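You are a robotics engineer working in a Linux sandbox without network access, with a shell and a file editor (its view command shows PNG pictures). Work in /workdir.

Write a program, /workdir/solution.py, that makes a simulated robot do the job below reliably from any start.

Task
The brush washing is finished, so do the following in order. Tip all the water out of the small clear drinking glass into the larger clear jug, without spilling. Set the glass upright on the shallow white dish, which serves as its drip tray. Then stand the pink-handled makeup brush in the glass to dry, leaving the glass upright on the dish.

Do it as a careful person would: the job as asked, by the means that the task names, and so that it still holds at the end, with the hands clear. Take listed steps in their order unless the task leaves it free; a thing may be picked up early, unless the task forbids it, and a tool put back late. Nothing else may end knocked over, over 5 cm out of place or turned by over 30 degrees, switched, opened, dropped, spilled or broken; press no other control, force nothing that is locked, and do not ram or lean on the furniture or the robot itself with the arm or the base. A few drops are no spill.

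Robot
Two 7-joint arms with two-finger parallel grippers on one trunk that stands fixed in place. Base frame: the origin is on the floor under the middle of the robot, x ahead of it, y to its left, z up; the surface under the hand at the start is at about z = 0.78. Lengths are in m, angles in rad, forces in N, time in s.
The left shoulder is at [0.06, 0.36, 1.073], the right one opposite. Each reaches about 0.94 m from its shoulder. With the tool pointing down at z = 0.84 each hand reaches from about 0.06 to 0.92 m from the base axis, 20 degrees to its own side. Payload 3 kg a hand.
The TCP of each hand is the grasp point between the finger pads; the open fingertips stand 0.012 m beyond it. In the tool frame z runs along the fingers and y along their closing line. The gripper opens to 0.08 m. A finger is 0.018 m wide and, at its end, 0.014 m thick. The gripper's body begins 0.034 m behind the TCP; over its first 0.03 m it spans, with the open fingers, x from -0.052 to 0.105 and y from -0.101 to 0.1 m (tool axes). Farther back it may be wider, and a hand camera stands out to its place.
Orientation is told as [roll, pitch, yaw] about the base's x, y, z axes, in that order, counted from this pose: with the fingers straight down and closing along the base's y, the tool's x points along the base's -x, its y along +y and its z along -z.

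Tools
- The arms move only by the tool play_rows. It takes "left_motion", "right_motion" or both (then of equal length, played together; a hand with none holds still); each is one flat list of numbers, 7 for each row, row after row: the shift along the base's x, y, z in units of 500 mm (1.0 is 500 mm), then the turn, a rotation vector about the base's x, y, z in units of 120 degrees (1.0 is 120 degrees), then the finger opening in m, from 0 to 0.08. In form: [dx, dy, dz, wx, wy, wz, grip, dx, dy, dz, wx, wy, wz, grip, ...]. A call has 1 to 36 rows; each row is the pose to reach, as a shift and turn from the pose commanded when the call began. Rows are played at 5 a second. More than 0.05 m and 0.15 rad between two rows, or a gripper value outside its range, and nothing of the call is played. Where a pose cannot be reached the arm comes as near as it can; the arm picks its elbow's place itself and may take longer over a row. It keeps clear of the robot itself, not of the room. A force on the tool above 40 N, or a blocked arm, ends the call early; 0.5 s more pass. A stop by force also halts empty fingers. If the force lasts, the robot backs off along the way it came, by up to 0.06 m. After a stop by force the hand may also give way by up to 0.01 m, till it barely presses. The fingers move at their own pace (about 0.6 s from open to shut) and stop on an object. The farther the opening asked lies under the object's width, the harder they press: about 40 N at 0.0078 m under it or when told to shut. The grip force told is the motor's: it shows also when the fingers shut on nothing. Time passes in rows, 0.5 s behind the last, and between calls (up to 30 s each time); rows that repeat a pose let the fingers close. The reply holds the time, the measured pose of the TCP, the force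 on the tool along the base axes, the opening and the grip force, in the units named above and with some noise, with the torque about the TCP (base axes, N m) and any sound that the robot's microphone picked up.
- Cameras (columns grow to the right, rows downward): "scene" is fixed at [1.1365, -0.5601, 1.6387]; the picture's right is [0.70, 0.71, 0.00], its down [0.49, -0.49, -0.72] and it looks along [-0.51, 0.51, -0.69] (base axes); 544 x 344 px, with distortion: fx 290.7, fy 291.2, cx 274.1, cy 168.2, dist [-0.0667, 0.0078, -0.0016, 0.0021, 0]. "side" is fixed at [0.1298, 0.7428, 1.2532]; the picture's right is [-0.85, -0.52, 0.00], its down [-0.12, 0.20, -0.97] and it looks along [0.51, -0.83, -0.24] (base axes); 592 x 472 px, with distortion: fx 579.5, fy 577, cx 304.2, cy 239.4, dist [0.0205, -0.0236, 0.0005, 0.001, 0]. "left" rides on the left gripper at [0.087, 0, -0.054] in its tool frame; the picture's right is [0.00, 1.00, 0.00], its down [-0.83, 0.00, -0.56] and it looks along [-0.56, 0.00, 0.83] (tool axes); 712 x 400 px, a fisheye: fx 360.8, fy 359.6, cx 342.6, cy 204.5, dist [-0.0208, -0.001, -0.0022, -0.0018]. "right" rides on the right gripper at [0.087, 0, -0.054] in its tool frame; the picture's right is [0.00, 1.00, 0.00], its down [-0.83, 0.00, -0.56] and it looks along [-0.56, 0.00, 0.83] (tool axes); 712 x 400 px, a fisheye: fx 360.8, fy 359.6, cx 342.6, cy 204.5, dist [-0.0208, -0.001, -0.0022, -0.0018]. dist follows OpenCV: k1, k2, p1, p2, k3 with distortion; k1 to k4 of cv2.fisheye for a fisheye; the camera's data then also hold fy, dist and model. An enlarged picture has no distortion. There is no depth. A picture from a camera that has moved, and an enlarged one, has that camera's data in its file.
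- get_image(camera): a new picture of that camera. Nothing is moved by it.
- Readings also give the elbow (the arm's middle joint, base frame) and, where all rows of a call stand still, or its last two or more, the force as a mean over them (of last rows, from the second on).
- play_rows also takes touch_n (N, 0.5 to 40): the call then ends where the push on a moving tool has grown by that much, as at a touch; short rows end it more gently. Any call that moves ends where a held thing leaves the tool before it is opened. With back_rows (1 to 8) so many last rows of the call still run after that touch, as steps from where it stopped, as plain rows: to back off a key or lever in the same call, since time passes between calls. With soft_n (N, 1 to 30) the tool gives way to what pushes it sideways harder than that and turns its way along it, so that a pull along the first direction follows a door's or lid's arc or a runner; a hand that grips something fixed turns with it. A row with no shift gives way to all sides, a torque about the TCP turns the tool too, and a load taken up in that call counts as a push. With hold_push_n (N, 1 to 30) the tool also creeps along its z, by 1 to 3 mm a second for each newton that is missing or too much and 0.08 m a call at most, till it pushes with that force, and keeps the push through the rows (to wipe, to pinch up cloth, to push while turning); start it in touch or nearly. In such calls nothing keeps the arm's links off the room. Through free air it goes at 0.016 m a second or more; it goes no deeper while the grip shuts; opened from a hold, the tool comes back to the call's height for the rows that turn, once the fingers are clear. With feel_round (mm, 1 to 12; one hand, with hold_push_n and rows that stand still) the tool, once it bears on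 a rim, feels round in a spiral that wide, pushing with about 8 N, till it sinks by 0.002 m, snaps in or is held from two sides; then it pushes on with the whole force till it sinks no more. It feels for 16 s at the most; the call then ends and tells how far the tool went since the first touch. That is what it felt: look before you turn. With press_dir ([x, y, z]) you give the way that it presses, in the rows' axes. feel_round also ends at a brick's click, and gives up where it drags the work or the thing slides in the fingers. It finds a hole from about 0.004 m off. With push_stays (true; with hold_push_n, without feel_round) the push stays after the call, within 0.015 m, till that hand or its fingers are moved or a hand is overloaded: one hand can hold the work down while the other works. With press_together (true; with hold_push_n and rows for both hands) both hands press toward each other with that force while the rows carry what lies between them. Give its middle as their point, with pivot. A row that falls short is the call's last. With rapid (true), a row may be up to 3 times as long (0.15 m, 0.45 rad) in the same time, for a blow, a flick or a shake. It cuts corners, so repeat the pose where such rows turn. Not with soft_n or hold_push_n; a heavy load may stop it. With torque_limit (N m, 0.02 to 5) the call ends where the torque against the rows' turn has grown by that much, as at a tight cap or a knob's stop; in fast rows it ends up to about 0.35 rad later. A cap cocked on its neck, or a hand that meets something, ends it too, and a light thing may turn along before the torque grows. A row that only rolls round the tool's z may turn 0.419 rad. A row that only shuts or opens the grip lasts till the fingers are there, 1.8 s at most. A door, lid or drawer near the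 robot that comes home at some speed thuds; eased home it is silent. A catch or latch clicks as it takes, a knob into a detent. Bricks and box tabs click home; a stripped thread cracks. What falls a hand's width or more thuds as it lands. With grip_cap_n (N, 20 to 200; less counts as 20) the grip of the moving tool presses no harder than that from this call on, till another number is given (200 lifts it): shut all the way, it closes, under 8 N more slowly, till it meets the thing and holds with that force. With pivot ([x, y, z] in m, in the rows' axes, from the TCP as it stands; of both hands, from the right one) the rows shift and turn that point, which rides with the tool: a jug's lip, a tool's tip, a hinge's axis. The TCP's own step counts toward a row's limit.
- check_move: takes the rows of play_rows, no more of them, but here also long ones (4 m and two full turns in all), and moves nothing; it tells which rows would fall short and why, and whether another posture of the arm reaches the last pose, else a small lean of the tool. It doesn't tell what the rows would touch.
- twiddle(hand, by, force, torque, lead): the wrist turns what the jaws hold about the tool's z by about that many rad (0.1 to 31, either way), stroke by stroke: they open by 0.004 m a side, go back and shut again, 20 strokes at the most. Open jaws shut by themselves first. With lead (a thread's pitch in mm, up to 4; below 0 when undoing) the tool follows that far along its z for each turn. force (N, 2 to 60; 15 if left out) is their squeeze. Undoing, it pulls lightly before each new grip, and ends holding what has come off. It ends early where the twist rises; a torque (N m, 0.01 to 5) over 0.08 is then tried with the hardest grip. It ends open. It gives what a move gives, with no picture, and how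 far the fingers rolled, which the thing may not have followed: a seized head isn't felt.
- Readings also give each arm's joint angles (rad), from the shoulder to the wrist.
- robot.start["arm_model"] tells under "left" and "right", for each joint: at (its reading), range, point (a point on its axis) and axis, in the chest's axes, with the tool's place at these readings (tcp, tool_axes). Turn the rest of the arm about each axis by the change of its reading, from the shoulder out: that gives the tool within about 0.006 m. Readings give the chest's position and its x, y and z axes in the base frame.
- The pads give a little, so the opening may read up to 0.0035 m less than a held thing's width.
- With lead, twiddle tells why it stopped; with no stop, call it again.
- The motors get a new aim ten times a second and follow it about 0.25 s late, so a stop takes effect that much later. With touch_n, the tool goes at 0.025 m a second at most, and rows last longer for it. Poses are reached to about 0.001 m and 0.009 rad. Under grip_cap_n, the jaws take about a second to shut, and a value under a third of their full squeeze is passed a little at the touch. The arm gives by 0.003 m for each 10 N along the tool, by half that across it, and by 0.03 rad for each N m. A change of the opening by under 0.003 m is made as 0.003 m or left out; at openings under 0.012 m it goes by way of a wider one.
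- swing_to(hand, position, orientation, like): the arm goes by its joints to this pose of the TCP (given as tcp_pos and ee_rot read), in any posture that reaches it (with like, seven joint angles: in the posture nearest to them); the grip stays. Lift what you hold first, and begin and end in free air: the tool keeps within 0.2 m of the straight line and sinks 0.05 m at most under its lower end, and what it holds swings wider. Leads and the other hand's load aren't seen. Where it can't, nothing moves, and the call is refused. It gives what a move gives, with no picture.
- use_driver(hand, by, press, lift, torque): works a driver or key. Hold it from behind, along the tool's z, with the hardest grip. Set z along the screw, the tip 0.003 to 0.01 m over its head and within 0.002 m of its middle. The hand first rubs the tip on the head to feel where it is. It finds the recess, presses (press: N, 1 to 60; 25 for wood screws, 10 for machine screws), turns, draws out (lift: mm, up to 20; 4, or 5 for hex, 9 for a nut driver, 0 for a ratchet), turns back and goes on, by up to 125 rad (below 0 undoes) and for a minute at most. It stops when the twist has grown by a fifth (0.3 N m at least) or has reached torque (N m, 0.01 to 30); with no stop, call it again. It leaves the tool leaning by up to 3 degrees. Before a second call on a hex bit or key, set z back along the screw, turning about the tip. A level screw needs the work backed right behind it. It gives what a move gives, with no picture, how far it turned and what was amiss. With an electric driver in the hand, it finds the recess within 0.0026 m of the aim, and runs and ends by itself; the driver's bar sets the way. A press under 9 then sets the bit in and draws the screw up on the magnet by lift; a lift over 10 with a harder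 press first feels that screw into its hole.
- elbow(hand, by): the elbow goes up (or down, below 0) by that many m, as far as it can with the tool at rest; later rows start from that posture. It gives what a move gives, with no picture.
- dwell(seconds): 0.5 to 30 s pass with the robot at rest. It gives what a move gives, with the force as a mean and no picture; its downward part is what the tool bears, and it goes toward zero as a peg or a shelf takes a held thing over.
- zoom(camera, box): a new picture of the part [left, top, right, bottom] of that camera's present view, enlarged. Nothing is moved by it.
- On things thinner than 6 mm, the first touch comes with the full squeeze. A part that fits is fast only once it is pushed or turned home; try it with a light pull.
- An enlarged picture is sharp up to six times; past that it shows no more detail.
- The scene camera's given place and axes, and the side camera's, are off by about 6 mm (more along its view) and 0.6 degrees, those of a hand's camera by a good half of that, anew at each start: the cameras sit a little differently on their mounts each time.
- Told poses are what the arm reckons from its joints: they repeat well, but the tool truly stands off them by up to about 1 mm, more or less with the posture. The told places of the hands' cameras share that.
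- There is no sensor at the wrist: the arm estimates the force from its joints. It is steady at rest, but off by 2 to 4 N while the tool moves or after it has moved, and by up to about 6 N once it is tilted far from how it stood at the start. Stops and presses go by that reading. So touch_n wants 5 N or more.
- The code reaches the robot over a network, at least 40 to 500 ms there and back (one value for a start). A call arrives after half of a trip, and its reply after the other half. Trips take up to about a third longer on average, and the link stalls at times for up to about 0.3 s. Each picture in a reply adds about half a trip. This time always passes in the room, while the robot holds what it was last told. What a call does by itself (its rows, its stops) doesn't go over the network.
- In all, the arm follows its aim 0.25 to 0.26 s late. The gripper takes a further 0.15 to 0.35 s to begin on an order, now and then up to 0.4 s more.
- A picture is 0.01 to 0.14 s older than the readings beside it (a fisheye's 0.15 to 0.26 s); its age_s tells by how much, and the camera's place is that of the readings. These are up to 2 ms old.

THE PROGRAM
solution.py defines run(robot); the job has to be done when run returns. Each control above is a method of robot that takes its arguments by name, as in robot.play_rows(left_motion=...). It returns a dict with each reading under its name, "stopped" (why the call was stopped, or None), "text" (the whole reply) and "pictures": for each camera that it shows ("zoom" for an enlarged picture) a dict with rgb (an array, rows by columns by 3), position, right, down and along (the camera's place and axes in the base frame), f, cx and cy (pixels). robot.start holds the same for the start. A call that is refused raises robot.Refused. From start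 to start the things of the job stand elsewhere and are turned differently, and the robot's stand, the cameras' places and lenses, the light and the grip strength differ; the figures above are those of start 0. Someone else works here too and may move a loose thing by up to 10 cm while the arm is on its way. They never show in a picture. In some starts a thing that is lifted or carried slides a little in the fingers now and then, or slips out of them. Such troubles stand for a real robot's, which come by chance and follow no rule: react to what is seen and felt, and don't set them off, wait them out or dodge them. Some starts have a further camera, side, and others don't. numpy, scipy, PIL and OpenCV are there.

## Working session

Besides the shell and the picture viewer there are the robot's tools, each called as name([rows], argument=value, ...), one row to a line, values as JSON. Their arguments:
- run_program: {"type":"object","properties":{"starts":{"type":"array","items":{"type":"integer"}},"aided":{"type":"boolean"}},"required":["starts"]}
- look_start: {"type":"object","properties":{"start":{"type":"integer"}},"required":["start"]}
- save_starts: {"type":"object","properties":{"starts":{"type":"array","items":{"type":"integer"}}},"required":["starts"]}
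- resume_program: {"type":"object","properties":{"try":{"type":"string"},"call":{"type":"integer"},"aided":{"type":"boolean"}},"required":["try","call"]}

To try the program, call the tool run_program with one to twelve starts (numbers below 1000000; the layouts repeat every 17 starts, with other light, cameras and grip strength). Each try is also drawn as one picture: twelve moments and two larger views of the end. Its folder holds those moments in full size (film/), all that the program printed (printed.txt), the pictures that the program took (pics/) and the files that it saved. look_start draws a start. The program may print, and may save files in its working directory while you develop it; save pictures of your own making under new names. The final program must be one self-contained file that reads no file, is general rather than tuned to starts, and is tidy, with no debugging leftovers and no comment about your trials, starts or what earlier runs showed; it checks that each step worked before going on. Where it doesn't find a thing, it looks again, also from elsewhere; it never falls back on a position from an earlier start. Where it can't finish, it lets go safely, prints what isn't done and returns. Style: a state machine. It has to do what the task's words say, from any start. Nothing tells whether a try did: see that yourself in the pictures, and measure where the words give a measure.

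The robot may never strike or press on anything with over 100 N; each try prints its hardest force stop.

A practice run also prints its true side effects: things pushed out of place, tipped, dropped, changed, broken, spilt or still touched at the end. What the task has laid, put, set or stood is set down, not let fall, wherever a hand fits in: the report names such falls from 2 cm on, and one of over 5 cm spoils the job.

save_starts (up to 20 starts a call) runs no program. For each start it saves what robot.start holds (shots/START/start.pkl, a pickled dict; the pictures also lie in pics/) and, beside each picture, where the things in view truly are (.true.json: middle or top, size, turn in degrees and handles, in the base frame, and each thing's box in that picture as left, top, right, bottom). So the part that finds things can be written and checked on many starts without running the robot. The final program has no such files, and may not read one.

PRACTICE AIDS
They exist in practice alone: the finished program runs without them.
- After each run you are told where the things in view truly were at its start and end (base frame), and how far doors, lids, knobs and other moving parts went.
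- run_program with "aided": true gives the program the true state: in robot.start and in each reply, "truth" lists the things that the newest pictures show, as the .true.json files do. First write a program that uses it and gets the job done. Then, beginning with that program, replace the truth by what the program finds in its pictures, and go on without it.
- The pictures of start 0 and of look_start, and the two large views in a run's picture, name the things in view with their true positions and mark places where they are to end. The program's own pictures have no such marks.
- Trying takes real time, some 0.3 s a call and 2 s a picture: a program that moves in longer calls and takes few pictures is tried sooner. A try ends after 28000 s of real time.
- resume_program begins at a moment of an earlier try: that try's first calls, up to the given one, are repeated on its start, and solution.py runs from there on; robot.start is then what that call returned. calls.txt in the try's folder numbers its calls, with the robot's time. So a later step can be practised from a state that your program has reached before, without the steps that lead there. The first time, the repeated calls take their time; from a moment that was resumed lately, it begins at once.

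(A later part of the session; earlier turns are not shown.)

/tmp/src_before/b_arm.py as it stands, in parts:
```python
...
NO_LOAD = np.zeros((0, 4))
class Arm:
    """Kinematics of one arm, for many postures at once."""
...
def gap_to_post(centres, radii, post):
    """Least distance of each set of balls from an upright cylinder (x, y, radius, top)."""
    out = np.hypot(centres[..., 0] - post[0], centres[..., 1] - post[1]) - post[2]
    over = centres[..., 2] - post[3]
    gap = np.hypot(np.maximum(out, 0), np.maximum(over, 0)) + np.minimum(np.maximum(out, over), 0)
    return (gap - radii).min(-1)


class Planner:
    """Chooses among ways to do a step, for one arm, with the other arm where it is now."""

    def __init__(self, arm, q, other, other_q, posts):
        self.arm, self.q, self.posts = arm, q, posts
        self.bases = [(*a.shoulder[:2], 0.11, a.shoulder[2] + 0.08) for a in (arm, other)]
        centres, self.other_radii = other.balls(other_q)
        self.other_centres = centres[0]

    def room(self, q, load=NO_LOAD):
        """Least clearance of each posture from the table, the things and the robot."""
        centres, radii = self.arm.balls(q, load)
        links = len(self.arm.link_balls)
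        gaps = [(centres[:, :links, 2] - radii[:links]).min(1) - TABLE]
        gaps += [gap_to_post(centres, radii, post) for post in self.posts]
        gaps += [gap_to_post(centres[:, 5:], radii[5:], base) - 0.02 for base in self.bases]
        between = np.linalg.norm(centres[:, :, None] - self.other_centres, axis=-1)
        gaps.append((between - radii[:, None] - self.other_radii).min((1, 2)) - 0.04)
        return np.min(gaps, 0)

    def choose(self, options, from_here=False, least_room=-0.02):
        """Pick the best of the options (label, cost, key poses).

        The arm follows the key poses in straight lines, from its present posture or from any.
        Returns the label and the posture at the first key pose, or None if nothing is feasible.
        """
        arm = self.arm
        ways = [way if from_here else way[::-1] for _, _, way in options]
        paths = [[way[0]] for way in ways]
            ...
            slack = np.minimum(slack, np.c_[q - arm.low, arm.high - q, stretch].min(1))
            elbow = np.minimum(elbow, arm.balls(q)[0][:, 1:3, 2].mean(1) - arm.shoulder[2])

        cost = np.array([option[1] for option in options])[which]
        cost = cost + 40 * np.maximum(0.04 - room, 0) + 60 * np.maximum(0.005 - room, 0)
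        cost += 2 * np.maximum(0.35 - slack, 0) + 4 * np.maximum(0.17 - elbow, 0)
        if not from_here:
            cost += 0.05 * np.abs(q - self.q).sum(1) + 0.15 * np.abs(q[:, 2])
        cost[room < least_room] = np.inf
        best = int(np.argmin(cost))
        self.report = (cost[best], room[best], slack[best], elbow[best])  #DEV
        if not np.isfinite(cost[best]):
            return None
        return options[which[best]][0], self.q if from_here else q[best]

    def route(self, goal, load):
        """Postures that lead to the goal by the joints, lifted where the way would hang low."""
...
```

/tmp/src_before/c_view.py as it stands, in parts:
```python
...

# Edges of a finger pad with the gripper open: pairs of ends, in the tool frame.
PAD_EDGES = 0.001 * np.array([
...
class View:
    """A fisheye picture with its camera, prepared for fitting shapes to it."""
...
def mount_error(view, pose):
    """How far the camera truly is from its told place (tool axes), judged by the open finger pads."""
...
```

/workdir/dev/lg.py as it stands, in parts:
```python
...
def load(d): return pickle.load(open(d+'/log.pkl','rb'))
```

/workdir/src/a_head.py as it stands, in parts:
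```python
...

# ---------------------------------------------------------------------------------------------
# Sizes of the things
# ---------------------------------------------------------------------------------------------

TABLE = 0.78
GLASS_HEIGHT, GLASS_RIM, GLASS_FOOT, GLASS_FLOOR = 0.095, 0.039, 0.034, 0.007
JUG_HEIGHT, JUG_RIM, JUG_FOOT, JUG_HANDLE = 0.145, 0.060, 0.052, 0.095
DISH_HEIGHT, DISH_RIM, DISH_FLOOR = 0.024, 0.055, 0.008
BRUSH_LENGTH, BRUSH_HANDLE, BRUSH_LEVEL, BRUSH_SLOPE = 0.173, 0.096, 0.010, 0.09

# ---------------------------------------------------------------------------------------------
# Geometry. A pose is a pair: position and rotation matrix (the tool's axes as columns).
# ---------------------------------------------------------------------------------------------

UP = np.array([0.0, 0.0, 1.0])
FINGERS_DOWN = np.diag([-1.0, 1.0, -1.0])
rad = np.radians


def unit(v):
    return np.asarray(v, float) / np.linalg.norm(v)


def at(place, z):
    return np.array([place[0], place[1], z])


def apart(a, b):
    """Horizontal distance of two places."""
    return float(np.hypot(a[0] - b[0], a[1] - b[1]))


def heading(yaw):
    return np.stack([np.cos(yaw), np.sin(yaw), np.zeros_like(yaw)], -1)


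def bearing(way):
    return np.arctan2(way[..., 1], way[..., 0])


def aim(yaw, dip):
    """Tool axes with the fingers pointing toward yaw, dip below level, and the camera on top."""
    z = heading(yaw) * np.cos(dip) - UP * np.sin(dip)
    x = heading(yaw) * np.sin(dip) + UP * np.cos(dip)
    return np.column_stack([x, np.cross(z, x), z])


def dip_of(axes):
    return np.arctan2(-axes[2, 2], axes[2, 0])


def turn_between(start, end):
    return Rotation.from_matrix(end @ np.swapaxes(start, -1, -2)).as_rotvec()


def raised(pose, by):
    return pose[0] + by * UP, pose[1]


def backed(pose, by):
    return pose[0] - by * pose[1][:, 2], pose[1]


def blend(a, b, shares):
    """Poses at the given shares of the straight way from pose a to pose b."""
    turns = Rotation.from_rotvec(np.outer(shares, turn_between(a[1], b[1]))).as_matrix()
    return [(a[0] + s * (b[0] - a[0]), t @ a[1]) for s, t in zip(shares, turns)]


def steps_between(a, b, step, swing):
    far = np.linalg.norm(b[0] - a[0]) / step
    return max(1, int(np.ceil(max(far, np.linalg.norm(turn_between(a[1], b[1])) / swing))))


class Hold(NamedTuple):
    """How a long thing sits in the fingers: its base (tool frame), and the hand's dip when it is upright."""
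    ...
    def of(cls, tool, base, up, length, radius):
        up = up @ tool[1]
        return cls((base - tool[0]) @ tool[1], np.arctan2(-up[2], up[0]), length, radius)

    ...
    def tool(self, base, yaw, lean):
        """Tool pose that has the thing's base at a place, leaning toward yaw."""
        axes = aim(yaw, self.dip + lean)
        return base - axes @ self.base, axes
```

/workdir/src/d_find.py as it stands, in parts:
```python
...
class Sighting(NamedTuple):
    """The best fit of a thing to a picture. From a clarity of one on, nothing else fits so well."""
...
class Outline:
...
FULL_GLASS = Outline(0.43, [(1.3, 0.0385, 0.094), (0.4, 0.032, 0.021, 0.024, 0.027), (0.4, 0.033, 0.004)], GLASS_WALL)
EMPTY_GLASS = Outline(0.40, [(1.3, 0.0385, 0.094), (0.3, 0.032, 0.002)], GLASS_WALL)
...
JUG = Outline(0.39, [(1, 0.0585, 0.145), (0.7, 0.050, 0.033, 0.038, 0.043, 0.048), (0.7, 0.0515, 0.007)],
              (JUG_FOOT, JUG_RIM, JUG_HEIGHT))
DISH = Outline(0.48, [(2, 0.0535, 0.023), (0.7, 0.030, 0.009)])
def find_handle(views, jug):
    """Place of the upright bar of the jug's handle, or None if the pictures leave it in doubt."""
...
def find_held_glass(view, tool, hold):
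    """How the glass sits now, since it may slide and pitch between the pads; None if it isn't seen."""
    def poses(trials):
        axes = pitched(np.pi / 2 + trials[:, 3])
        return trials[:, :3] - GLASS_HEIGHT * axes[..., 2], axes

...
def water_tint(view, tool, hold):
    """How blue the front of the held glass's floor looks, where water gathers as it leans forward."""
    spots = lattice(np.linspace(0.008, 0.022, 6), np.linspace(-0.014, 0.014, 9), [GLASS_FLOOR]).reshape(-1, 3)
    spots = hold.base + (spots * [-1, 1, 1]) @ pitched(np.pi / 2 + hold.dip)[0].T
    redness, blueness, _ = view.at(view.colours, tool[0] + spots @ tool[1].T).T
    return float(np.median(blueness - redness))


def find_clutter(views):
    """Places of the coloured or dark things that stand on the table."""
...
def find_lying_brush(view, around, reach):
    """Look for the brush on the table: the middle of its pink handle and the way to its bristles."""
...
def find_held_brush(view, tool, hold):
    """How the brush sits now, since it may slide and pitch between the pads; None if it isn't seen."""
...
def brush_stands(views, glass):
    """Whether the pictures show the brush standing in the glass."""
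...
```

```bash
cd /workdir && python - <<'E'
p='src/b_arm.py'; s=open(p).read()
s=s.replace('''    def __init__(self, arm, q, other, other_q, posts):
        self.arm, self.q, self.posts = arm, q, posts
''','''    def __init__(self, arm, q, other, other_q, posts, clutter):
        self.arm, self.q, self.posts, self.clutter = arm, q, posts, clutter
''')
s=s.replace('''        gaps += [gap_to_post(centres, radii, post) for post in self.posts]
''','''        gaps += [gap_to_post(centres, radii, post) for post in self.posts]
        # The heights of the clutter are guessed, so it weighs against a way but never rules it out.
        gaps += [np.maximum(gap_to_post(centres, radii, post), -0.015) for post in self.clutter]
''')
s=s.replace('''    def choose(self, options, from_here=False, least_room=-0.02):''','''    def choose(self, options, from_here):''')
s=s.replace("cost[room < least_room] = np.inf","cost[room < -0.02] = np.inf")
i=s.index("# ---------------------------------------------------------------------------------------------\n# Moving and sensing")
s=s[:i]+'''# ---------------------------------------------------------------------------------------------
# Moving and sensing
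# ---------------------------------------------------------------------------------------------

OPEN = 0.08
GENTLE = 0.018  # length of a row with water in the glass


class Setback(Exception):
    """A step did not work out as planned."""


class Hand:
    """One arm with its gripper and camera. Both hands share the newest readings and the scene."""

    def __init__(self, robot, side, readings, scene):
        self.robot, self.side, self.readings, self.scene = robot, side, readings, scene
        self.arm = Arm(robot.start["arm_model"][side], np.array(robot.start["chest position"]),
                       np.array(robot.start["chest axes"]))
        self.sign = 1 if side == "left" else -1
        self.other = None
        self.opening = OPEN
        self.hold = self.taken_at = None
        self.mount_errors = []

    def call(self, control, **arguments):
        try:
            reply = getattr(self.robot, control)(**arguments)
        except self.robot.Refused as refusal:
            raise Setback(f"{control} was refused: {refusal}") from None
        self.readings.update(reply)
        return reply

    def read(self, name):
        return np.array(self.readings[f"{self.side}_{name}"], float)

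    @property
    def pose(self):
        return self.read("tcp_pos"), Rotation.from_euler("xyz", self.read("ee_rot")).as_matrix() @ FINGERS_DOWN

    def look(self):
        picture = self.call("get_image", camera=self.side)["pictures"][self.side]
        if self.opening == OPEN and len(self.mount_errors) < 4:
            self.mount_errors.append(mount_error(View(picture, 0), self.pose))
        return View(picture, self.pose[1] @ np.median(self.mount_errors, 0))

    def planner(self, posts=(), clutter=()):
        return Planner(self.arm, self.read("joint angles"), self.other.arm, self.other.read("joint angles"),
                       posts, clutter)

    def plan(self, options, target=None, from_here=False):
        """Label and first posture of the best option. Only the thing named as target may be touched."""
        planner = self.planner(self.scene.posts(but=target), self.scene.clutter_near(options[0][2]))
        choice = planner.choose(options, from_here)
        if choice is None:
            raise Setback(f"the {self.side} arm has no free way")
        return choice

    def go_to(self, options, target=None):
        """Go by the joints, through free air, to the first pose of the best option. Returns its label."""
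        label, posture = self.plan(options, target)
        if np.abs(posture - self.read("joint angles")).max() < 0.1:
            self.glide(self.arm.pose(posture))
            return label
        for stop in self.planner(self.scene.posts()).route(posture, self.hold.balls if self.hold else NO_LOAD):
            position, axes = self.arm.pose(stop)
            angles = Rotation.from_matrix(axes @ FINGERS_DOWN).as_euler("xyz")
            self.call("swing_to", hand=self.side, position=position.tolist(), orientation=angles.tolist(),
                      like=stop.tolist())
            self.expect((position, axes))
        return label

    def play(self, poses, **options):
        """Play the poses as rows. Tells whether they ran to their end."""
        for first in range(0, len(poses), 36):
            here, axes = self.pose
            rows = [np.r_[(p - here) / 0.5, turn_between(axes, r) / rad(120), self.opening]
                    for p, r in poses[first:first + 36]]
            motion = {f"{self.side}_motion": np.concatenate(rows).tolist()}
            if self.call("play_rows", **motion, **options)["stopped"]:
                return False
        return True

    def expect(self, goal):
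        if self.readings["stopped"]:
            raise Setback(self.readings["stopped"])
        if steps_between(self.pose, goal, 0.01, 0.06) > 1:
            raise Setback(f"the {self.side} hand fell short of its goal")

    def glide(self, goal, step=0.025):
        """Go to the pose in a straight line, easing in and out."""
        n = steps_between(self.pose, goal, step, 3.4 * step)
        self.play(blend(self.pose, goal, (1 - np.cos(np.pi * np.arange(1, n + 1) / n)) / 2))
        self.expect(goal)

    def feel(self, goal, step, force):
        """Go slowly toward the pose until something is touched. Tells how much of the way is left."""
        n = steps_between(self.pose, goal, step, 0.05)
        self.play(blend(self.pose, goal, np.arange(1, n + 1) / n), touch_n=force)
        return float(np.linalg.norm(self.pose[0] - goal[0]))

    def rise(self, height):
        position, axes = self.pose
        if position[2] < height - 0.01:
            self.glide((at(position, height), axes), GENTLE)

    def fingers(self, opening, **options):
        self.opening = opening
        self.play([self.pose] * 2, **options)

    @property
    def grips(self):
        """Whether something is between the shut fingers."""
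        return self.read("grip_width") > 0.005 and self.read("grip_force") > 5

    def take(self, hold, force, widths):
        """Shut the fingers on a thing that is as wide as expected, or let go of it again."""
        opening = self.opening
        self.fingers(0, grip_cap_n=force)
        if not (self.grips and widths[0] < self.read("grip_width") < widths[1]):
            self.let_go(opening)
            raise Setback(f"the {self.side} hand got no proper grip")
        self.hold, self.taken_at = hold, self.pose

    def lower(self, goal, past, force):
        """Let the held thing down till it bears, at most so far past the goal."""
        self.glide(raised(goal, 0.014), GENTLE)
        if self.feel(raised(goal, -past), 0.0015, force) > past + 0.004 and self.grips:
            self.feel(raised(goal, -past), 0.001, force)
        if not self.grips or self.pose[0][2] > goal[0][2] + 0.012:
            raise Setback(f"the {self.side} hand's load did not come down on its place")

    def let_go(self, opening):
        self.fingers(opening)
        self.hold = None
        self.glide(backed(self.pose, 0.065), 0.012)


'''
open(p,'w').write(s)
E
cat > src/e_job.py <<'E'
# ---------------------------------------------------------------------------------------------
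# What is known of the table
# ---------------------------------------------------------------------------------------------

THINGS = ("jug", "dish", "glass", "brush")
MOVED = 0.02  # a thing that is seen so far from its place calls for a new plan


class Scene:
    """Where the things stand. A thing has no place while it is held or has yet to be found."""

    def __init__(self):
        self.places = {}
        self.brush_way = self.handle = None
        self.clutter = np.zeros((0, 2))
        self.poured = self.glass_set = self.brush_stood = False

    def outline(self, name):
        return {"jug": JUG, "dish": DISH, "glass": EMPTY_GLASS if self.poured else FULL_GLASS}[name]

    def find(self, view, name, around, reach):
        if name == "brush":
            return find_lying_brush(view, around, reach)
        floor = DISH_FLOOR if name == "glass" and self.glass_set else 0
        return self.outline(name).find(view, at(around, TABLE + floor), reach)

    def note(self, name, sighting):
        if name == "jug" and (name not in self.places or apart(sighting.place, self.places[name]) > MOVED):
            self.handle = None
        if name == "brush":
            self.brush_way = sighting.way
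        self.places[name] = sighting.place

    def strike(self, view, name):
        if name in self.places and name != "brush":
            self.outline(name).strike(view, self.places[name])

    def confirm(self, view, *names, least=0.6):
        """Take the places of the named things anew from the picture; they have to be about where they were.

        The jug, being in the way of the arms, is followed as well whenever it shows clearly.
        """
        for name in THINGS:
            if name in names or name == "jug":
                known = self.places[name]
                sighting = self.find(view, name, known, 0.13)
                if sighting.clarity > 1 and apart(sighting.place, known) > MOVED:
                    self.note(name, sighting)
                    raise Setback(f"the {name} is not where it was seen")
                if name in names:
                    if apart(sighting.place, known) > MOVED:
                        sighting = self.find(view, name, known, 0.01)
                    if sighting.clarity < least or apart(sighting.place, known) > MOVED:
                        del self.places[name]
                        raise Setback(f"the {name} is not to be seen")
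                    self.note(name, sighting)
            self.strike(view, name)

    def posts(self, but=None):
        """Upright cylinders (x, y, radius, top) that the arms keep clear of."""
        posts = []
        if "glass" in self.places and but != "glass":
            height = BRUSH_LENGTH if self.brush_stood else GLASS_HEIGHT
            posts.append((*self.places["glass"][:2], GLASS_RIM, self.places["glass"][2] + height))
        if "jug" in self.places and but != "jug":
            top = TABLE + JUG_HEIGHT
            if self.handle is None:
                posts.append((*self.places["jug"][:2], JUG_HANDLE + 0.008, top))
            else:
                posts += [(*self.places["jug"][:2], JUG_RIM + 0.015, top), (*self.handle[:2], 0.02, top)]
        return posts

    def clutter_near(self, poses):
        """Posts for the other things round the lowest of the poses, if the hand comes down among them."""
        lowest = min((pose[0] for pose in poses), key=lambda position: position[2])
        near = np.linalg.norm(self.clutter - lowest[:2], axis=1) < 0.28
        if "brush" in self.places:
            near &= np.linalg.norm(self.clutter - (self.places["brush"] + 0.04 * self.brush_way)[:2], axis=1) > 0.11
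        return [(*spot, 0.01, TABLE + 0.08) for spot in self.clutter[near]] if lowest[2] < TABLE + 0.2 else []


# ---------------------------------------------------------------------------------------------
# The job
# ---------------------------------------------------------------------------------------------

SURVEY_HEIGHT, FREE_HEIGHT = TABLE + 0.44, TABLE + 0.245
SURVEY_STATIONS = [(0.5, 0.24), (0.5, -0.24), (0.33, 0.24), (0.33, -0.24), (0.55, -0.02), (0.6, 0.4), (0.6, -0.4)]
GRIP_HEIGHT, GRIP_DIP, GRIP_AHEAD = 0.055, rad(4.5), 0.0055
BRUSH_GRIP = 0.114  # from the tip of the handle to the ferrule
TILT_READY, TILT_DRAINED = rad(40), rad(112)
MOST_SETBACKS = 4  # in any one state


class State(Enum):
    SURVEY = auto()
    TAKE_GLASS = auto()
    POUR = auto()
    SET_GLASS = auto()
    TAKE_BRUSH = auto()
    STAND_BRUSH = auto()
    CHECK = auto()
    LAY_BRUSH_BACK = auto()
    RECOVER = auto()
    GIVE_UP = auto()
    END = auto()


def lookout(place, yaw):
    """Pose from which a hand that will come toward yaw sees the place from above."""
    return at(place, TABLE + 0.26) - 0.1 * heading(yaw), aim(yaw, rad(35))


class Job:
    """The state machine. Each state is a method that checks its own work and returns the next state."""

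    def __init__(self, robot):
        self.scene = Scene()
        self.places = self.scene.places
        readings = dict(robot.start)
        self.left, self.right = (Hand(robot, side, readings, self.scene) for side in ("left", "right"))
        self.left.other, self.right.other = self.right, self.left
        self.glass_hand, self.brush_hand = self.left, self.right
        self.setbacks = Counter()

    def run(self):
        state = State.SURVEY
        while state is not State.END:
            try:
                state = getattr(self, state.name.lower())()
            except Setback as setback:
                print(f"{state.name}: {setback}")
                self.setbacks[state] += 1
                state = State.RECOVER if self.setbacks[state] < MOST_SETBACKS else State.GIVE_UP

    def missing(self):
        settled = {"glass": self.glass_hand.hold, "brush": self.brush_hand.hold or self.scene.brush_stood}
        return [name for name in THINGS if name not in self.places and not settled.get(name)]

    def next_step(self):
        if self.brush_hand.hold and not self.scene.glass_set:
            return State.LAY_BRUSH_BACK
        if self.missing():
            return State.SURVEY
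        if self.glass_hand.hold:
            return State.SET_GLASS if self.scene.poured else State.POUR
        if self.scene.brush_stood:
            return State.CHECK
        if not self.scene.glass_set:
            return State.TAKE_GLASS
        return State.STAND_BRUSH if self.brush_hand.hold else State.TAKE_BRUSH

    def watch(self, hand, point, far, high):
        """Take the hand to where its camera sees the point from that arm's own side."""
        dip, slant = np.arctan2(high, far), rad(34)
        options = []
        for aside in rad(np.arange(-40, 41, 10)):
            yaw = aside - hand.sign * rad(80)
            camera = point - far * heading(yaw) + high * UP
            for axes in (aim(yaw, dip - slant), aim(yaw + np.pi, np.pi - dip - slant)):
                options.append((yaw, abs(aside), [(camera - axes @ CAMERA_PLACE, axes)]))
        hand.go_to(options)

    def watch_dish(self):
        self.watch(self.brush_hand, self.places["dish"], 0.26, 0.36)

    def watch_glass(self):
        self.watch(self.glass_hand, self.places["glass"] + 0.11 * UP, 0.33, 0.26)

    def confirm_glass_on_dish(self, view, within, least=0.6):
        self.scene.confirm(view, "dish", "glass", least=least)
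        if apart(self.places["glass"], self.places["dish"]) > within:
            self.scene.glass_set = False
            raise Setback("the glass does not stand in the middle of the dish")

    def survey(self):
        """Look down from one station after another, till all that is missing has been seen clearly."""
        best = {name: Sighting() for name in self.missing()}
        first_survey = len(best) == len(THINGS)
        views = []
        for station in SURVEY_STATIONS:
            hand = self.left if station[1] > 0 else self.right
            if hand.hold:
                continue
            hand.go_to([(None, 0, [(at(station, SURVEY_HEIGHT), aim(np.pi, rad(80)))])])
            views.append(hand.look())
            for name in THINGS:
                if name in best:
                    sighting = self.scene.find(views[-1], name, np.add(station, (0.14, 0)), 0.38)
                    if sighting.clarity > max(best[name].clarity, 0.8):
                        best[name] = sighting
                        self.scene.note(name, sighting)
                self.scene.strike(views[-1], name)
            if len(views) >= 2 and not self.setbacks[State.SURVEY] and min(s.clarity for s in best.values()) > 1:
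                break
        if self.missing():
            raise Setback(f"not found: {', '.join(self.missing())}")
        if "jug" in best:
            self.scene.handle = find_handle(views, self.places["jug"])
        if first_survey:
            self.scene.clutter = find_clutter(views)
            if self.places["glass"][1] < self.places["brush"][1]:
                self.glass_hand, self.brush_hand = self.right, self.left
        return self.next_step()

    def take_glass(self):
        """Take the glass from the side, looking at it again and again on the way."""
        hand = self.glass_hand
        self.watch_dish()

        def way(yaw):
            grip = self.places["glass"] + GRIP_HEIGHT * UP - GRIP_AHEAD * heading(yaw), aim(yaw, GRIP_DIP)
            above, ready = lookout(self.places["glass"], yaw), backed(grip, 0.065)
            return [above, *blend(above, ready, [0.5]), ready, grip]

        yaws = hand.sign * rad(np.arange(-110, 31, 10))
        yaw = hand.go_to([(yaw, 0.5 * abs(yaw + hand.sign * rad(40)), way(yaw)) for yaw in yaws], "glass")
        for stage in (1, 2):
            self.scene.confirm(hand.look(), "glass")
            hand.glide(way(yaw)[stage])
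        foot, grip = self.places["glass"], way(yaw)[3]
        self.scene.confirm(hand.look(), "glass")
        # From so low, the picture tells only how far to the side the glass is.
        across = grip[1][:, 1]
        grip = grip[0] + across * ((self.places["glass"] - foot) @ across), grip[1]
        self.places["glass"] = foot

        hold = Hold.of(grip, foot, UP, GLASS_HEIGHT, GLASS_RIM)
        hold = hold._replace(base=hold.base * [1, 0, 1])
        short = hand.feel(grip, 0.005, 7)
        seen = find_held_glass(hand.look(), hand.pose, hold)
        if short > 0.004 or seen is None or np.linalg.norm(seen.base - hold.base) > 0.015:
            hand.let_go(OPEN)
            raise Setback("the glass is not between the fingers")
        hand.take(hold, 45, (0.066, 0.078))
        del self.places["glass"]
        hand.rise(FREE_HEIGHT)
        return self.next_step()

    def pouring(self, yaw, tilt):
        """Tool pose that has the glass tilted with its lip over the jug, just clear of the jug's rim."""
        height = TABLE + JUG_HEIGHT + max(0.016 + GLASS_HEIGHT * np.cos(tilt), 0.022)
        lip = at(self.places["jug"], height) - 0.01 * heading(yaw)
        return self.glass_hand.hold.tool(lip - aim(yaw, tilt) @ [GLASS_HEIGHT, 0, GLASS_RIM], yaw, tilt)

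    def tilt_to(self, yaw, tilt, pace):
        hand = self.glass_hand
        now = dip_of(hand.pose[1]) - hand.hold.dip
        tilts = np.linspace(now, tilt, 2 + int(abs(tilt - now) / pace))[1:]
        hand.play([self.pouring(yaw, between) for between in tilts])
        hand.expect(self.pouring(yaw, tilt))

    def check_hold_on_glass(self, view):
        hand = self.glass_hand
        hand.hold = find_held_glass(view, hand.pose, hand.hold) or hand.hold

    def pour(self):
        """Tip the glass slowly past level over the jug, and see that the water has left it."""
        hand = self.glass_hand

        def way(yaw):
            apart_from_jug = at(self.places["jug"], TABLE + 0.24) - 0.16 * heading(yaw), aim(yaw, rad(35))
            return [hand.pose, apart_from_jug, raised(self.pouring(yaw, TILT_READY), 0.025),
                    *[self.pouring(yaw, tilt) for tilt in (TILT_READY, rad(75), TILT_DRAINED)]]

        now = bearing(hand.pose[1][:, 2])
        turns = rad(np.arange(-130, 131, 10))
        yaw, _ = hand.plan([(now + turn, 0.1 * abs(turn), way(now + turn)) for turn in turns], "jug", from_here=True)
        for stage in (1, 2):
            hand.glide(way(yaw)[stage], GENTLE)
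            view = hand.look()
            self.check_hold_on_glass(view) if stage == 2 else None
            self.scene.confirm(view, "jug")
        ready, tint = hand.pose, water_tint(view, hand.pose, hand.hold)
        hand.glide(self.pouring(yaw, TILT_READY), GENTLE)
        try:
            self.tilt_to(yaw, TILT_DRAINED, rad(2))
            hand.call("dwell", seconds=2)
        finally:
            self.tilt_to(yaw, TILT_READY, rad(4))
        hand.glide(ready)
        view = hand.look()
        self.check_hold_on_glass(view)
        if water_tint(view, hand.pose, hand.hold) > max(tint - 0.02, 0.02):
            raise Setback("the glass does not look empty")
        self.scene.poured = True
        hand.glide(raised(ready, 0.05))
        return State.SET_GLASS

    def set_glass(self):
        """Set the glass down in the middle of the dish, while the other hand's camera watches."""
        hand, watcher = self.glass_hand, self.brush_hand
        self.watch_dish()
        self.scene.confirm(watcher.look(), "dish")

        def way(yaw):
            lean = max(rad(3) - hand.hold.dip, 0)
            position, axes = hand.hold.tool(self.places["dish"] + DISH_FLOOR * UP, yaw, lean)
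            down = at(position, max(position[2], TABLE + GRIP_HEIGHT + 0.003)), axes
            away = backed(down, 0.065)
            return [lookout(self.places["dish"], yaw), raised(down, 0.04), down, away, raised(away, 0.17)]

        yaws = hand.sign * rad(np.arange(-110, 61, 10))
        yaw = hand.go_to([(yaw, 0.1 * abs(yaw + hand.sign * rad(10)), way(yaw)) for yaw in yaws])
        view = hand.look()
        self.check_hold_on_glass(view)
        self.scene.confirm(view, "dish")
        hand.glide(way(yaw)[1])
        self.check_hold_on_glass(hand.look())
        watcher.look()  #DEV
        hand.lower(way(yaw)[2], 0.006, 10)
        hand.let_go(OPEN)
        self.places["glass"] = self.places["dish"] + DISH_FLOOR * UP
        self.scene.glass_set = True
        hand.look()  #DEV
        hand.rise(FREE_HEIGHT)
        self.confirm_glass_on_dish(watcher.look(), 0.014)
        return self.next_step()

    def take_brush(self):
        """Take the brush by its ferrule from above, with the hand's camera over the bristles."""
        hand = self.brush_hand
        self.watch_glass()

        def way(lean):
            middle, along = self.places["brush"], self.scene.brush_way
            ferrule = middle + (BRUSH_GRIP - BRUSH_HANDLE / 2) * along
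            grip = at(ferrule, TABLE + 0.015), aim(bearing(along), np.pi / 2 + lean)
            above = at(middle + 0.07 * along, TABLE + 0.2), aim(bearing(along), rad(80))
            return [above, raised(grip, 0.06), grip]

        lean = hand.go_to([(rad(lean), 0.02 * abs(lean - 10), way(rad(lean))) for lean in (10, 0, -10, -20)])
        self.scene.confirm(hand.look(), "brush", least=1)
        hand.opening = 0.045
        hand.glide(way(lean)[1])
        self.scene.confirm(hand.look(), "brush", least=1)
        grip = way(lean)[2]
        hand.glide(raised(grip, 0.02))
        hand.feel(grip, 0.004, 7)
        tip = self.places["brush"] - BRUSH_HANDLE / 2 * self.scene.brush_way
        hold = Hold.of(hand.pose, tip, self.scene.brush_way, BRUSH_LENGTH, 0.02)
        hand.take(hold._replace(base=hold.base * [1, 0, 1]), 40, (0.012, 0.026))
        del self.places["brush"]
        hand.rise(FREE_HEIGHT)
        return State.STAND_BRUSH

    def stand_brush(self):
        """Lower the handle into the glass and let the brush lean on the rim, away from the hand."""
        hand, watcher = self.brush_hand, self.glass_hand
        self.watch_glass()
        self.confirm_glass_on_dish(watcher.look(), 0.02)

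        def way(yaw):
            glass, lean = self.places["glass"], np.clip(rad(22) - hand.hold.dip, rad(12), rad(25))
            short = min(GLASS_HEIGHT / 2 * np.tan(lean) + 0.004, 0.02)
            position, axes = hand.hold.tool(glass + GLASS_FLOOR * UP - short * heading(yaw), yaw, lean)
            down = at(position, max(position[2], glass[2] + GLASS_HEIGHT + 0.022)), axes
            away = backed(down, 0.065)
            return [raised(away, 0.17), raised(down, 0.115), down, away, raised(away, 0.12)]

        outward = bearing(self.places["glass"] - hand.arm.shoulder)
        turns = rad(np.arange(-80, 81, 10))
        yaw = hand.go_to([(outward + turn, 0.2 * abs(turn), way(outward + turn)) for turn in turns], "glass")
        for stage in (1, 2):
            view = watcher.look()
            hand.hold = find_held_brush(view, hand.pose, hand.hold) or hand.hold
            self.confirm_glass_on_dish(view, 0.02)
            hand.glide(way(yaw)[1])
        hand.lower(way(yaw)[2], 0.003, 5)
        hand.let_go(0.05)
        self.scene.brush_stood = True
        hand.glide(raised(hand.pose, 0.12))
        return State.CHECK

    def check(self):
        """See with both cameras that the brush stands in the glass and the glass on the dish."""
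        views = [self.glass_hand.look(), self.brush_hand.look()]
        if not brush_stands(views, self.places["glass"]):
            self.scene.brush_stood = False
            raise Setback("the brush does not stand in the glass")
        self.confirm_glass_on_dish(views[0], 0.02, least=0.4)
        print("Done: the water is in the jug, the glass on the dish and the brush in the glass.")
        return State.END

    def put_back(self, hand):
        """Set what the hand holds down where it was taken."""
        way = [raised(hand.taken_at, 0.19), hand.taken_at]
        if hand is self.brush_hand or self.scene.poured:
            hand.go_to([(None, 0, way)])
        hand.glide(way[0], GENTLE)
        hand.lower(way[1], 0.006, 7)
        hand.let_go(OPEN if hand is self.glass_hand else 0.045)
        hand.rise(FREE_HEIGHT)

    def lay_brush_back(self):
        self.put_back(self.brush_hand)
        return self.next_step()

    def regain(self, hand):
        """Find out whether the hand still has its load, and take it up into free air."""
        if hand.hold:
            hand.fingers(0)
            if not hand.grips:
                print(f"The {hand.side} hand has lost its load.")
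                hand.hold = None
        hand.rise(FREE_HEIGHT)
        if not hand.hold and hand.opening != OPEN:
            hand.fingers(OPEN)

    def recover(self):
        self.regain(self.left)
        self.regain(self.right)
        return self.next_step()

    def give_up(self):
        for hand in (self.left, self.right):
            try:
                self.regain(hand)
                if hand.hold:
                    self.put_back(hand)
            except Setback as setback:
                print(f"The {hand.side} hand stays where it is: {setback}")
        steps = {"emptying the glass into the jug": self.scene.poured,
                 "setting the glass on the dish": self.scene.glass_set,
                 "standing the brush in the glass": self.scene.brush_stood}
        print("Not done:", "; ".join([step for step, done in steps.items() if not done] or ["the last check"]))
        return State.END


def run(robot):
    Job(robot).run()
E
sed -i 's|^# Edges of a finger pad with the gripper open|CAMERA_PLACE = np.array([0.087, 0.0, -0.054])  # in the tool frame\n\n&|' src/c_view.py
cat > dev/hooks.py <<'E'


import pickle, sys, time, traceback
np.set_printoptions(precision=4, suppress=True, linewidth=220)
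_LOG, _TXT = [], []
def _say(*a): _TXT.append(' '.join(str(x) for x in a))
def _where():
    f = sys._getframe(2)
    while f and f.f_code.co_name not in [s.name.lower() for s in State]: f = f.f_back
    return f.f_code.co_name if f else '?'
_count = Counter(); _JOB = []
def _wrap(owner, name, after):
    old = owner[name] if isinstance(owner, dict) else getattr(owner, name)
    def new(*a, **k):
        r = old(*a, **k); after(r, *a, **k); return r
    if isinstance(owner, dict): owner[name] = new
    else: setattr(owner, name, new)
def _truth(rd):
    T = {}
    for t in rd.get('truth') or []:
        if t['name'] in ('rinse glass', 'water jug', 'trinket dish'): T[t['name']] = dict(t)
        if t['name'] == 'makeup brush': T.setdefault('brushes', []).append(dict(t))
    return T
_T = {}
def _look(v, h):
    st = _where(); _count[st, h.side] += 1; name = f"{st}_{h.side[0].upper()}{_count[st, h.side]}"
    _T.update(_truth(h.readings)); sc = h.scene
    _LOG.append((name, h.side, h.readings['pictures'][h.side], dict(T=dict(_T), pose=h.pose, other=h.other.pose, shift=np.median(h.mount_errors, 0), places=dict(sc.places), hold=h.hold and tuple(h.hold), ohold=h.other.hold and tuple(h.other.hold))))
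    _say('LOOK', name, 't', h.readings['time'], h.pose[0], 'w', h.read('grip_width'), 'F', h.read('ft_force'), 'q', h.read('joint angles'))
_wrap(Hand, 'look', _look)
def _err(name, place):
    t = _T.get({'jug': 'water jug', 'glass': 'rinse glass', 'dish': 'trinket dish'}.get(name))
    if not t: return ''
    c = np.array(t['centre']) - (.0135 * heading(rad(t['yaw'])) if name == 'jug' else 0)
    return f"err {((place - c)[:2] * 1e3).round(1)}"
_wrap(Scene, 'find', lambda r, s, v, name, around, reach: _say('   find', name, reach, f'{r.clarity:.2f}', r.place, '' if r.way is None else np.degrees(bearing(r.way)).round(1), f'd {apart(r.place, around) * 1e3:.1f}' if reach < .3 else '', _err(name, r.place)))
_wrap(Planner, 'choose', lambda r, s, *a: _say('   plan', r and r[0] is not None and np.degrees(r[0]).round(), r and r[1], np.array(getattr(s, 'report', 0)), len(s.clutter)))
_hold = lambda r, v, tool, h: _say('   held', r and ((r.base - h.base) * 1e3).round(1), r and np.degrees([r.dip - h.dip, r.dip]).round(1))
_wrap(globals(), 'find_held_glass', _hold); _wrap(globals(), 'find_held_brush', _hold)
for _n in ('water_tint', 'brush_stands', 'find_handle'): _wrap(globals(), _n, lambda r, *a, _n=_n: _say('  ', _n, r))
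_wrap(Hand, 'feel', lambda r, h, *a: _say('   feel left', round(r, 4), 'F', h.read('ft_force'), (h.readings['stopped'] or '')[:60]))
_wrap(Hand, 'fingers', lambda r, h, *a, **k: _say('   fingers', h.read('grip_width'), h.read('grip_force')))
_print = print
def print(*a): _print(*a); _say('PRINT', *a)
def run(robot):
    try: Job(robot).run()
    except Exception: _say(traceback.format_exc()); raise
    finally:
        pickle.dump(_LOG, open('log.pkl', 'wb')); open('dbg.txt', 'w').write('\n'.join(_TXT) + '\n')
E
cat > dev/build.sh <<'E'
#!/bin/bash
cd /workdir
if [ "$1" = final ]; then cat src/a_head.py src/c_view.py src/d_find.py src/b_arm.py src/e_job.py | grep -v '#DEV' > solution.py
else cat src/a_head.py src/c_view.py src/d_find.py src/b_arm.py src/e_job.py dev/hooks.py > solution.py; fi
python -c "import ast;ast.parse(open('solution.py').read())" && wc -l solution.py
E
chmod +x dev/build.sh; dev/build.sh; python -c "exec(open('solution.py').read())"; python -m pyflakes solution.py 2>&1 | head
```

```text
1275 solution.py
python3.13: No module named pyflakes
```

run_program(starts=[0,1], aided=true)

```text
start 0: the program ran to its end; ended at 137 s after 69 calls; force stops 0; side effects: none; picture: runs/013_start0/film.png
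truly, at the start (base frame, m): rinse glass middle [0.704, 0.265, 0.828], turned 93.0 degrees; water jug middle [0.696, 0.081, 0.852], turned 10.0 degrees; trinket dish middle [0.578, -0.171, 0.792], turned 33.0 degrees; makeup brush middle [0.692, -0.426, 0.796], turned -162.0 degrees
truly, at the end (base frame, m): rinse glass middle [0.578, -0.171, 0.836], turned 117.0 degrees; water jug middle [0.696, 0.081, 0.852], turned 10.0 degrees; trinket dish middle [0.578, -0.171, 0.792], turned 32.0 degrees; makeup brush middle [0.59, -0.171, 0.87], turned 7.0 degrees; polish cap middle [0.83, 0.12, 0.821], turned 90.0 degrees; makeup brush middle [0.89, -0.03, 0.796], turned 176.0 degrees; nail polish middle [0.83, 0.12, 0.805], turned 90.0 degrees
truly, parts that move: middle table drawer slides from 0 (shut) to 330 (open) mm: 0 at the start, 0 to 0 on the way, 0 at the end; powder compact lid turns from 0 (shut) to 115 (open) degrees: -0 at the start, -0 to -0 on the way, -0 at the end; right table drawer slides from 0 (shut) to 330 (open) mm: 0 at the start, 0 to 0 on the way, 0 at the end
Done: the water is in the jug, the glass on the dish and the brush in the glass.

start 1: the program ran to its end; ended at 145 s after 84 calls; force stops 0; side effects: none; picture: runs/013_start1/film.png
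truly, at the start (base frame, m): rinse glass middle [0.732, 0.442, 0.828], turned -150.0 degrees; water jug middle [0.723, 0.051, 0.852], turned 18.0 degrees; trinket dish middle [0.629, -0.16, 0.792], turned -65.0 degrees; makeup brush middle [0.806, -0.235, 0.796], turned 63.0 degrees
truly, at the end (base frame, m): rinse glass middle [0.629, -0.16, 0.836], turned 164.0 degrees; water jug middle [0.723, 0.051, 0.852], turned 18.0 degrees; trinket dish middle [0.63, -0.16, 0.792], turned -65.0 degrees; makeup brush middle [0.628, -0.148, 0.87], turned 89.0 degrees; makeup brush middle [0.94, -0.08, 0.796], turned 176.0 degrees; polish cap middle [0.88, 0.07, 0.821], turned 90.0 degrees; nail polish middle [0.88, 0.07, 0.805], turned 90.0 degrees
truly, parts that move: left table drawer slides from 0 (shut) to 330 (open) mm: 0 at the start, 0 to 0 on the way, 0 at the end; middle table drawer slides from 0 (shut) to 330 (open) mm: 0 at the start, 0 to 0 on the way, 0 at the end; glass cleaner trigger turns from 0 (shut) to 20 (open) degrees: -0 at the start, -0 to -0 on the way, -0 at the end; powder compact lid turns from 0 (shut) to 115 (open) degrees: -0 at the start, -0 to -0 on the way, -0 at the end; soap pump slides from 0 (shut) to 13 (open) mm: -0 at the start, -0 to -0 on the way, -0 at the end
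TAKE_BRUSH: the brush is not where it was seen
TAKE_BRUSH: the brush is not where it was seen
Done: the water is in the jug, the glass on the dish and the brush in the glass.
```

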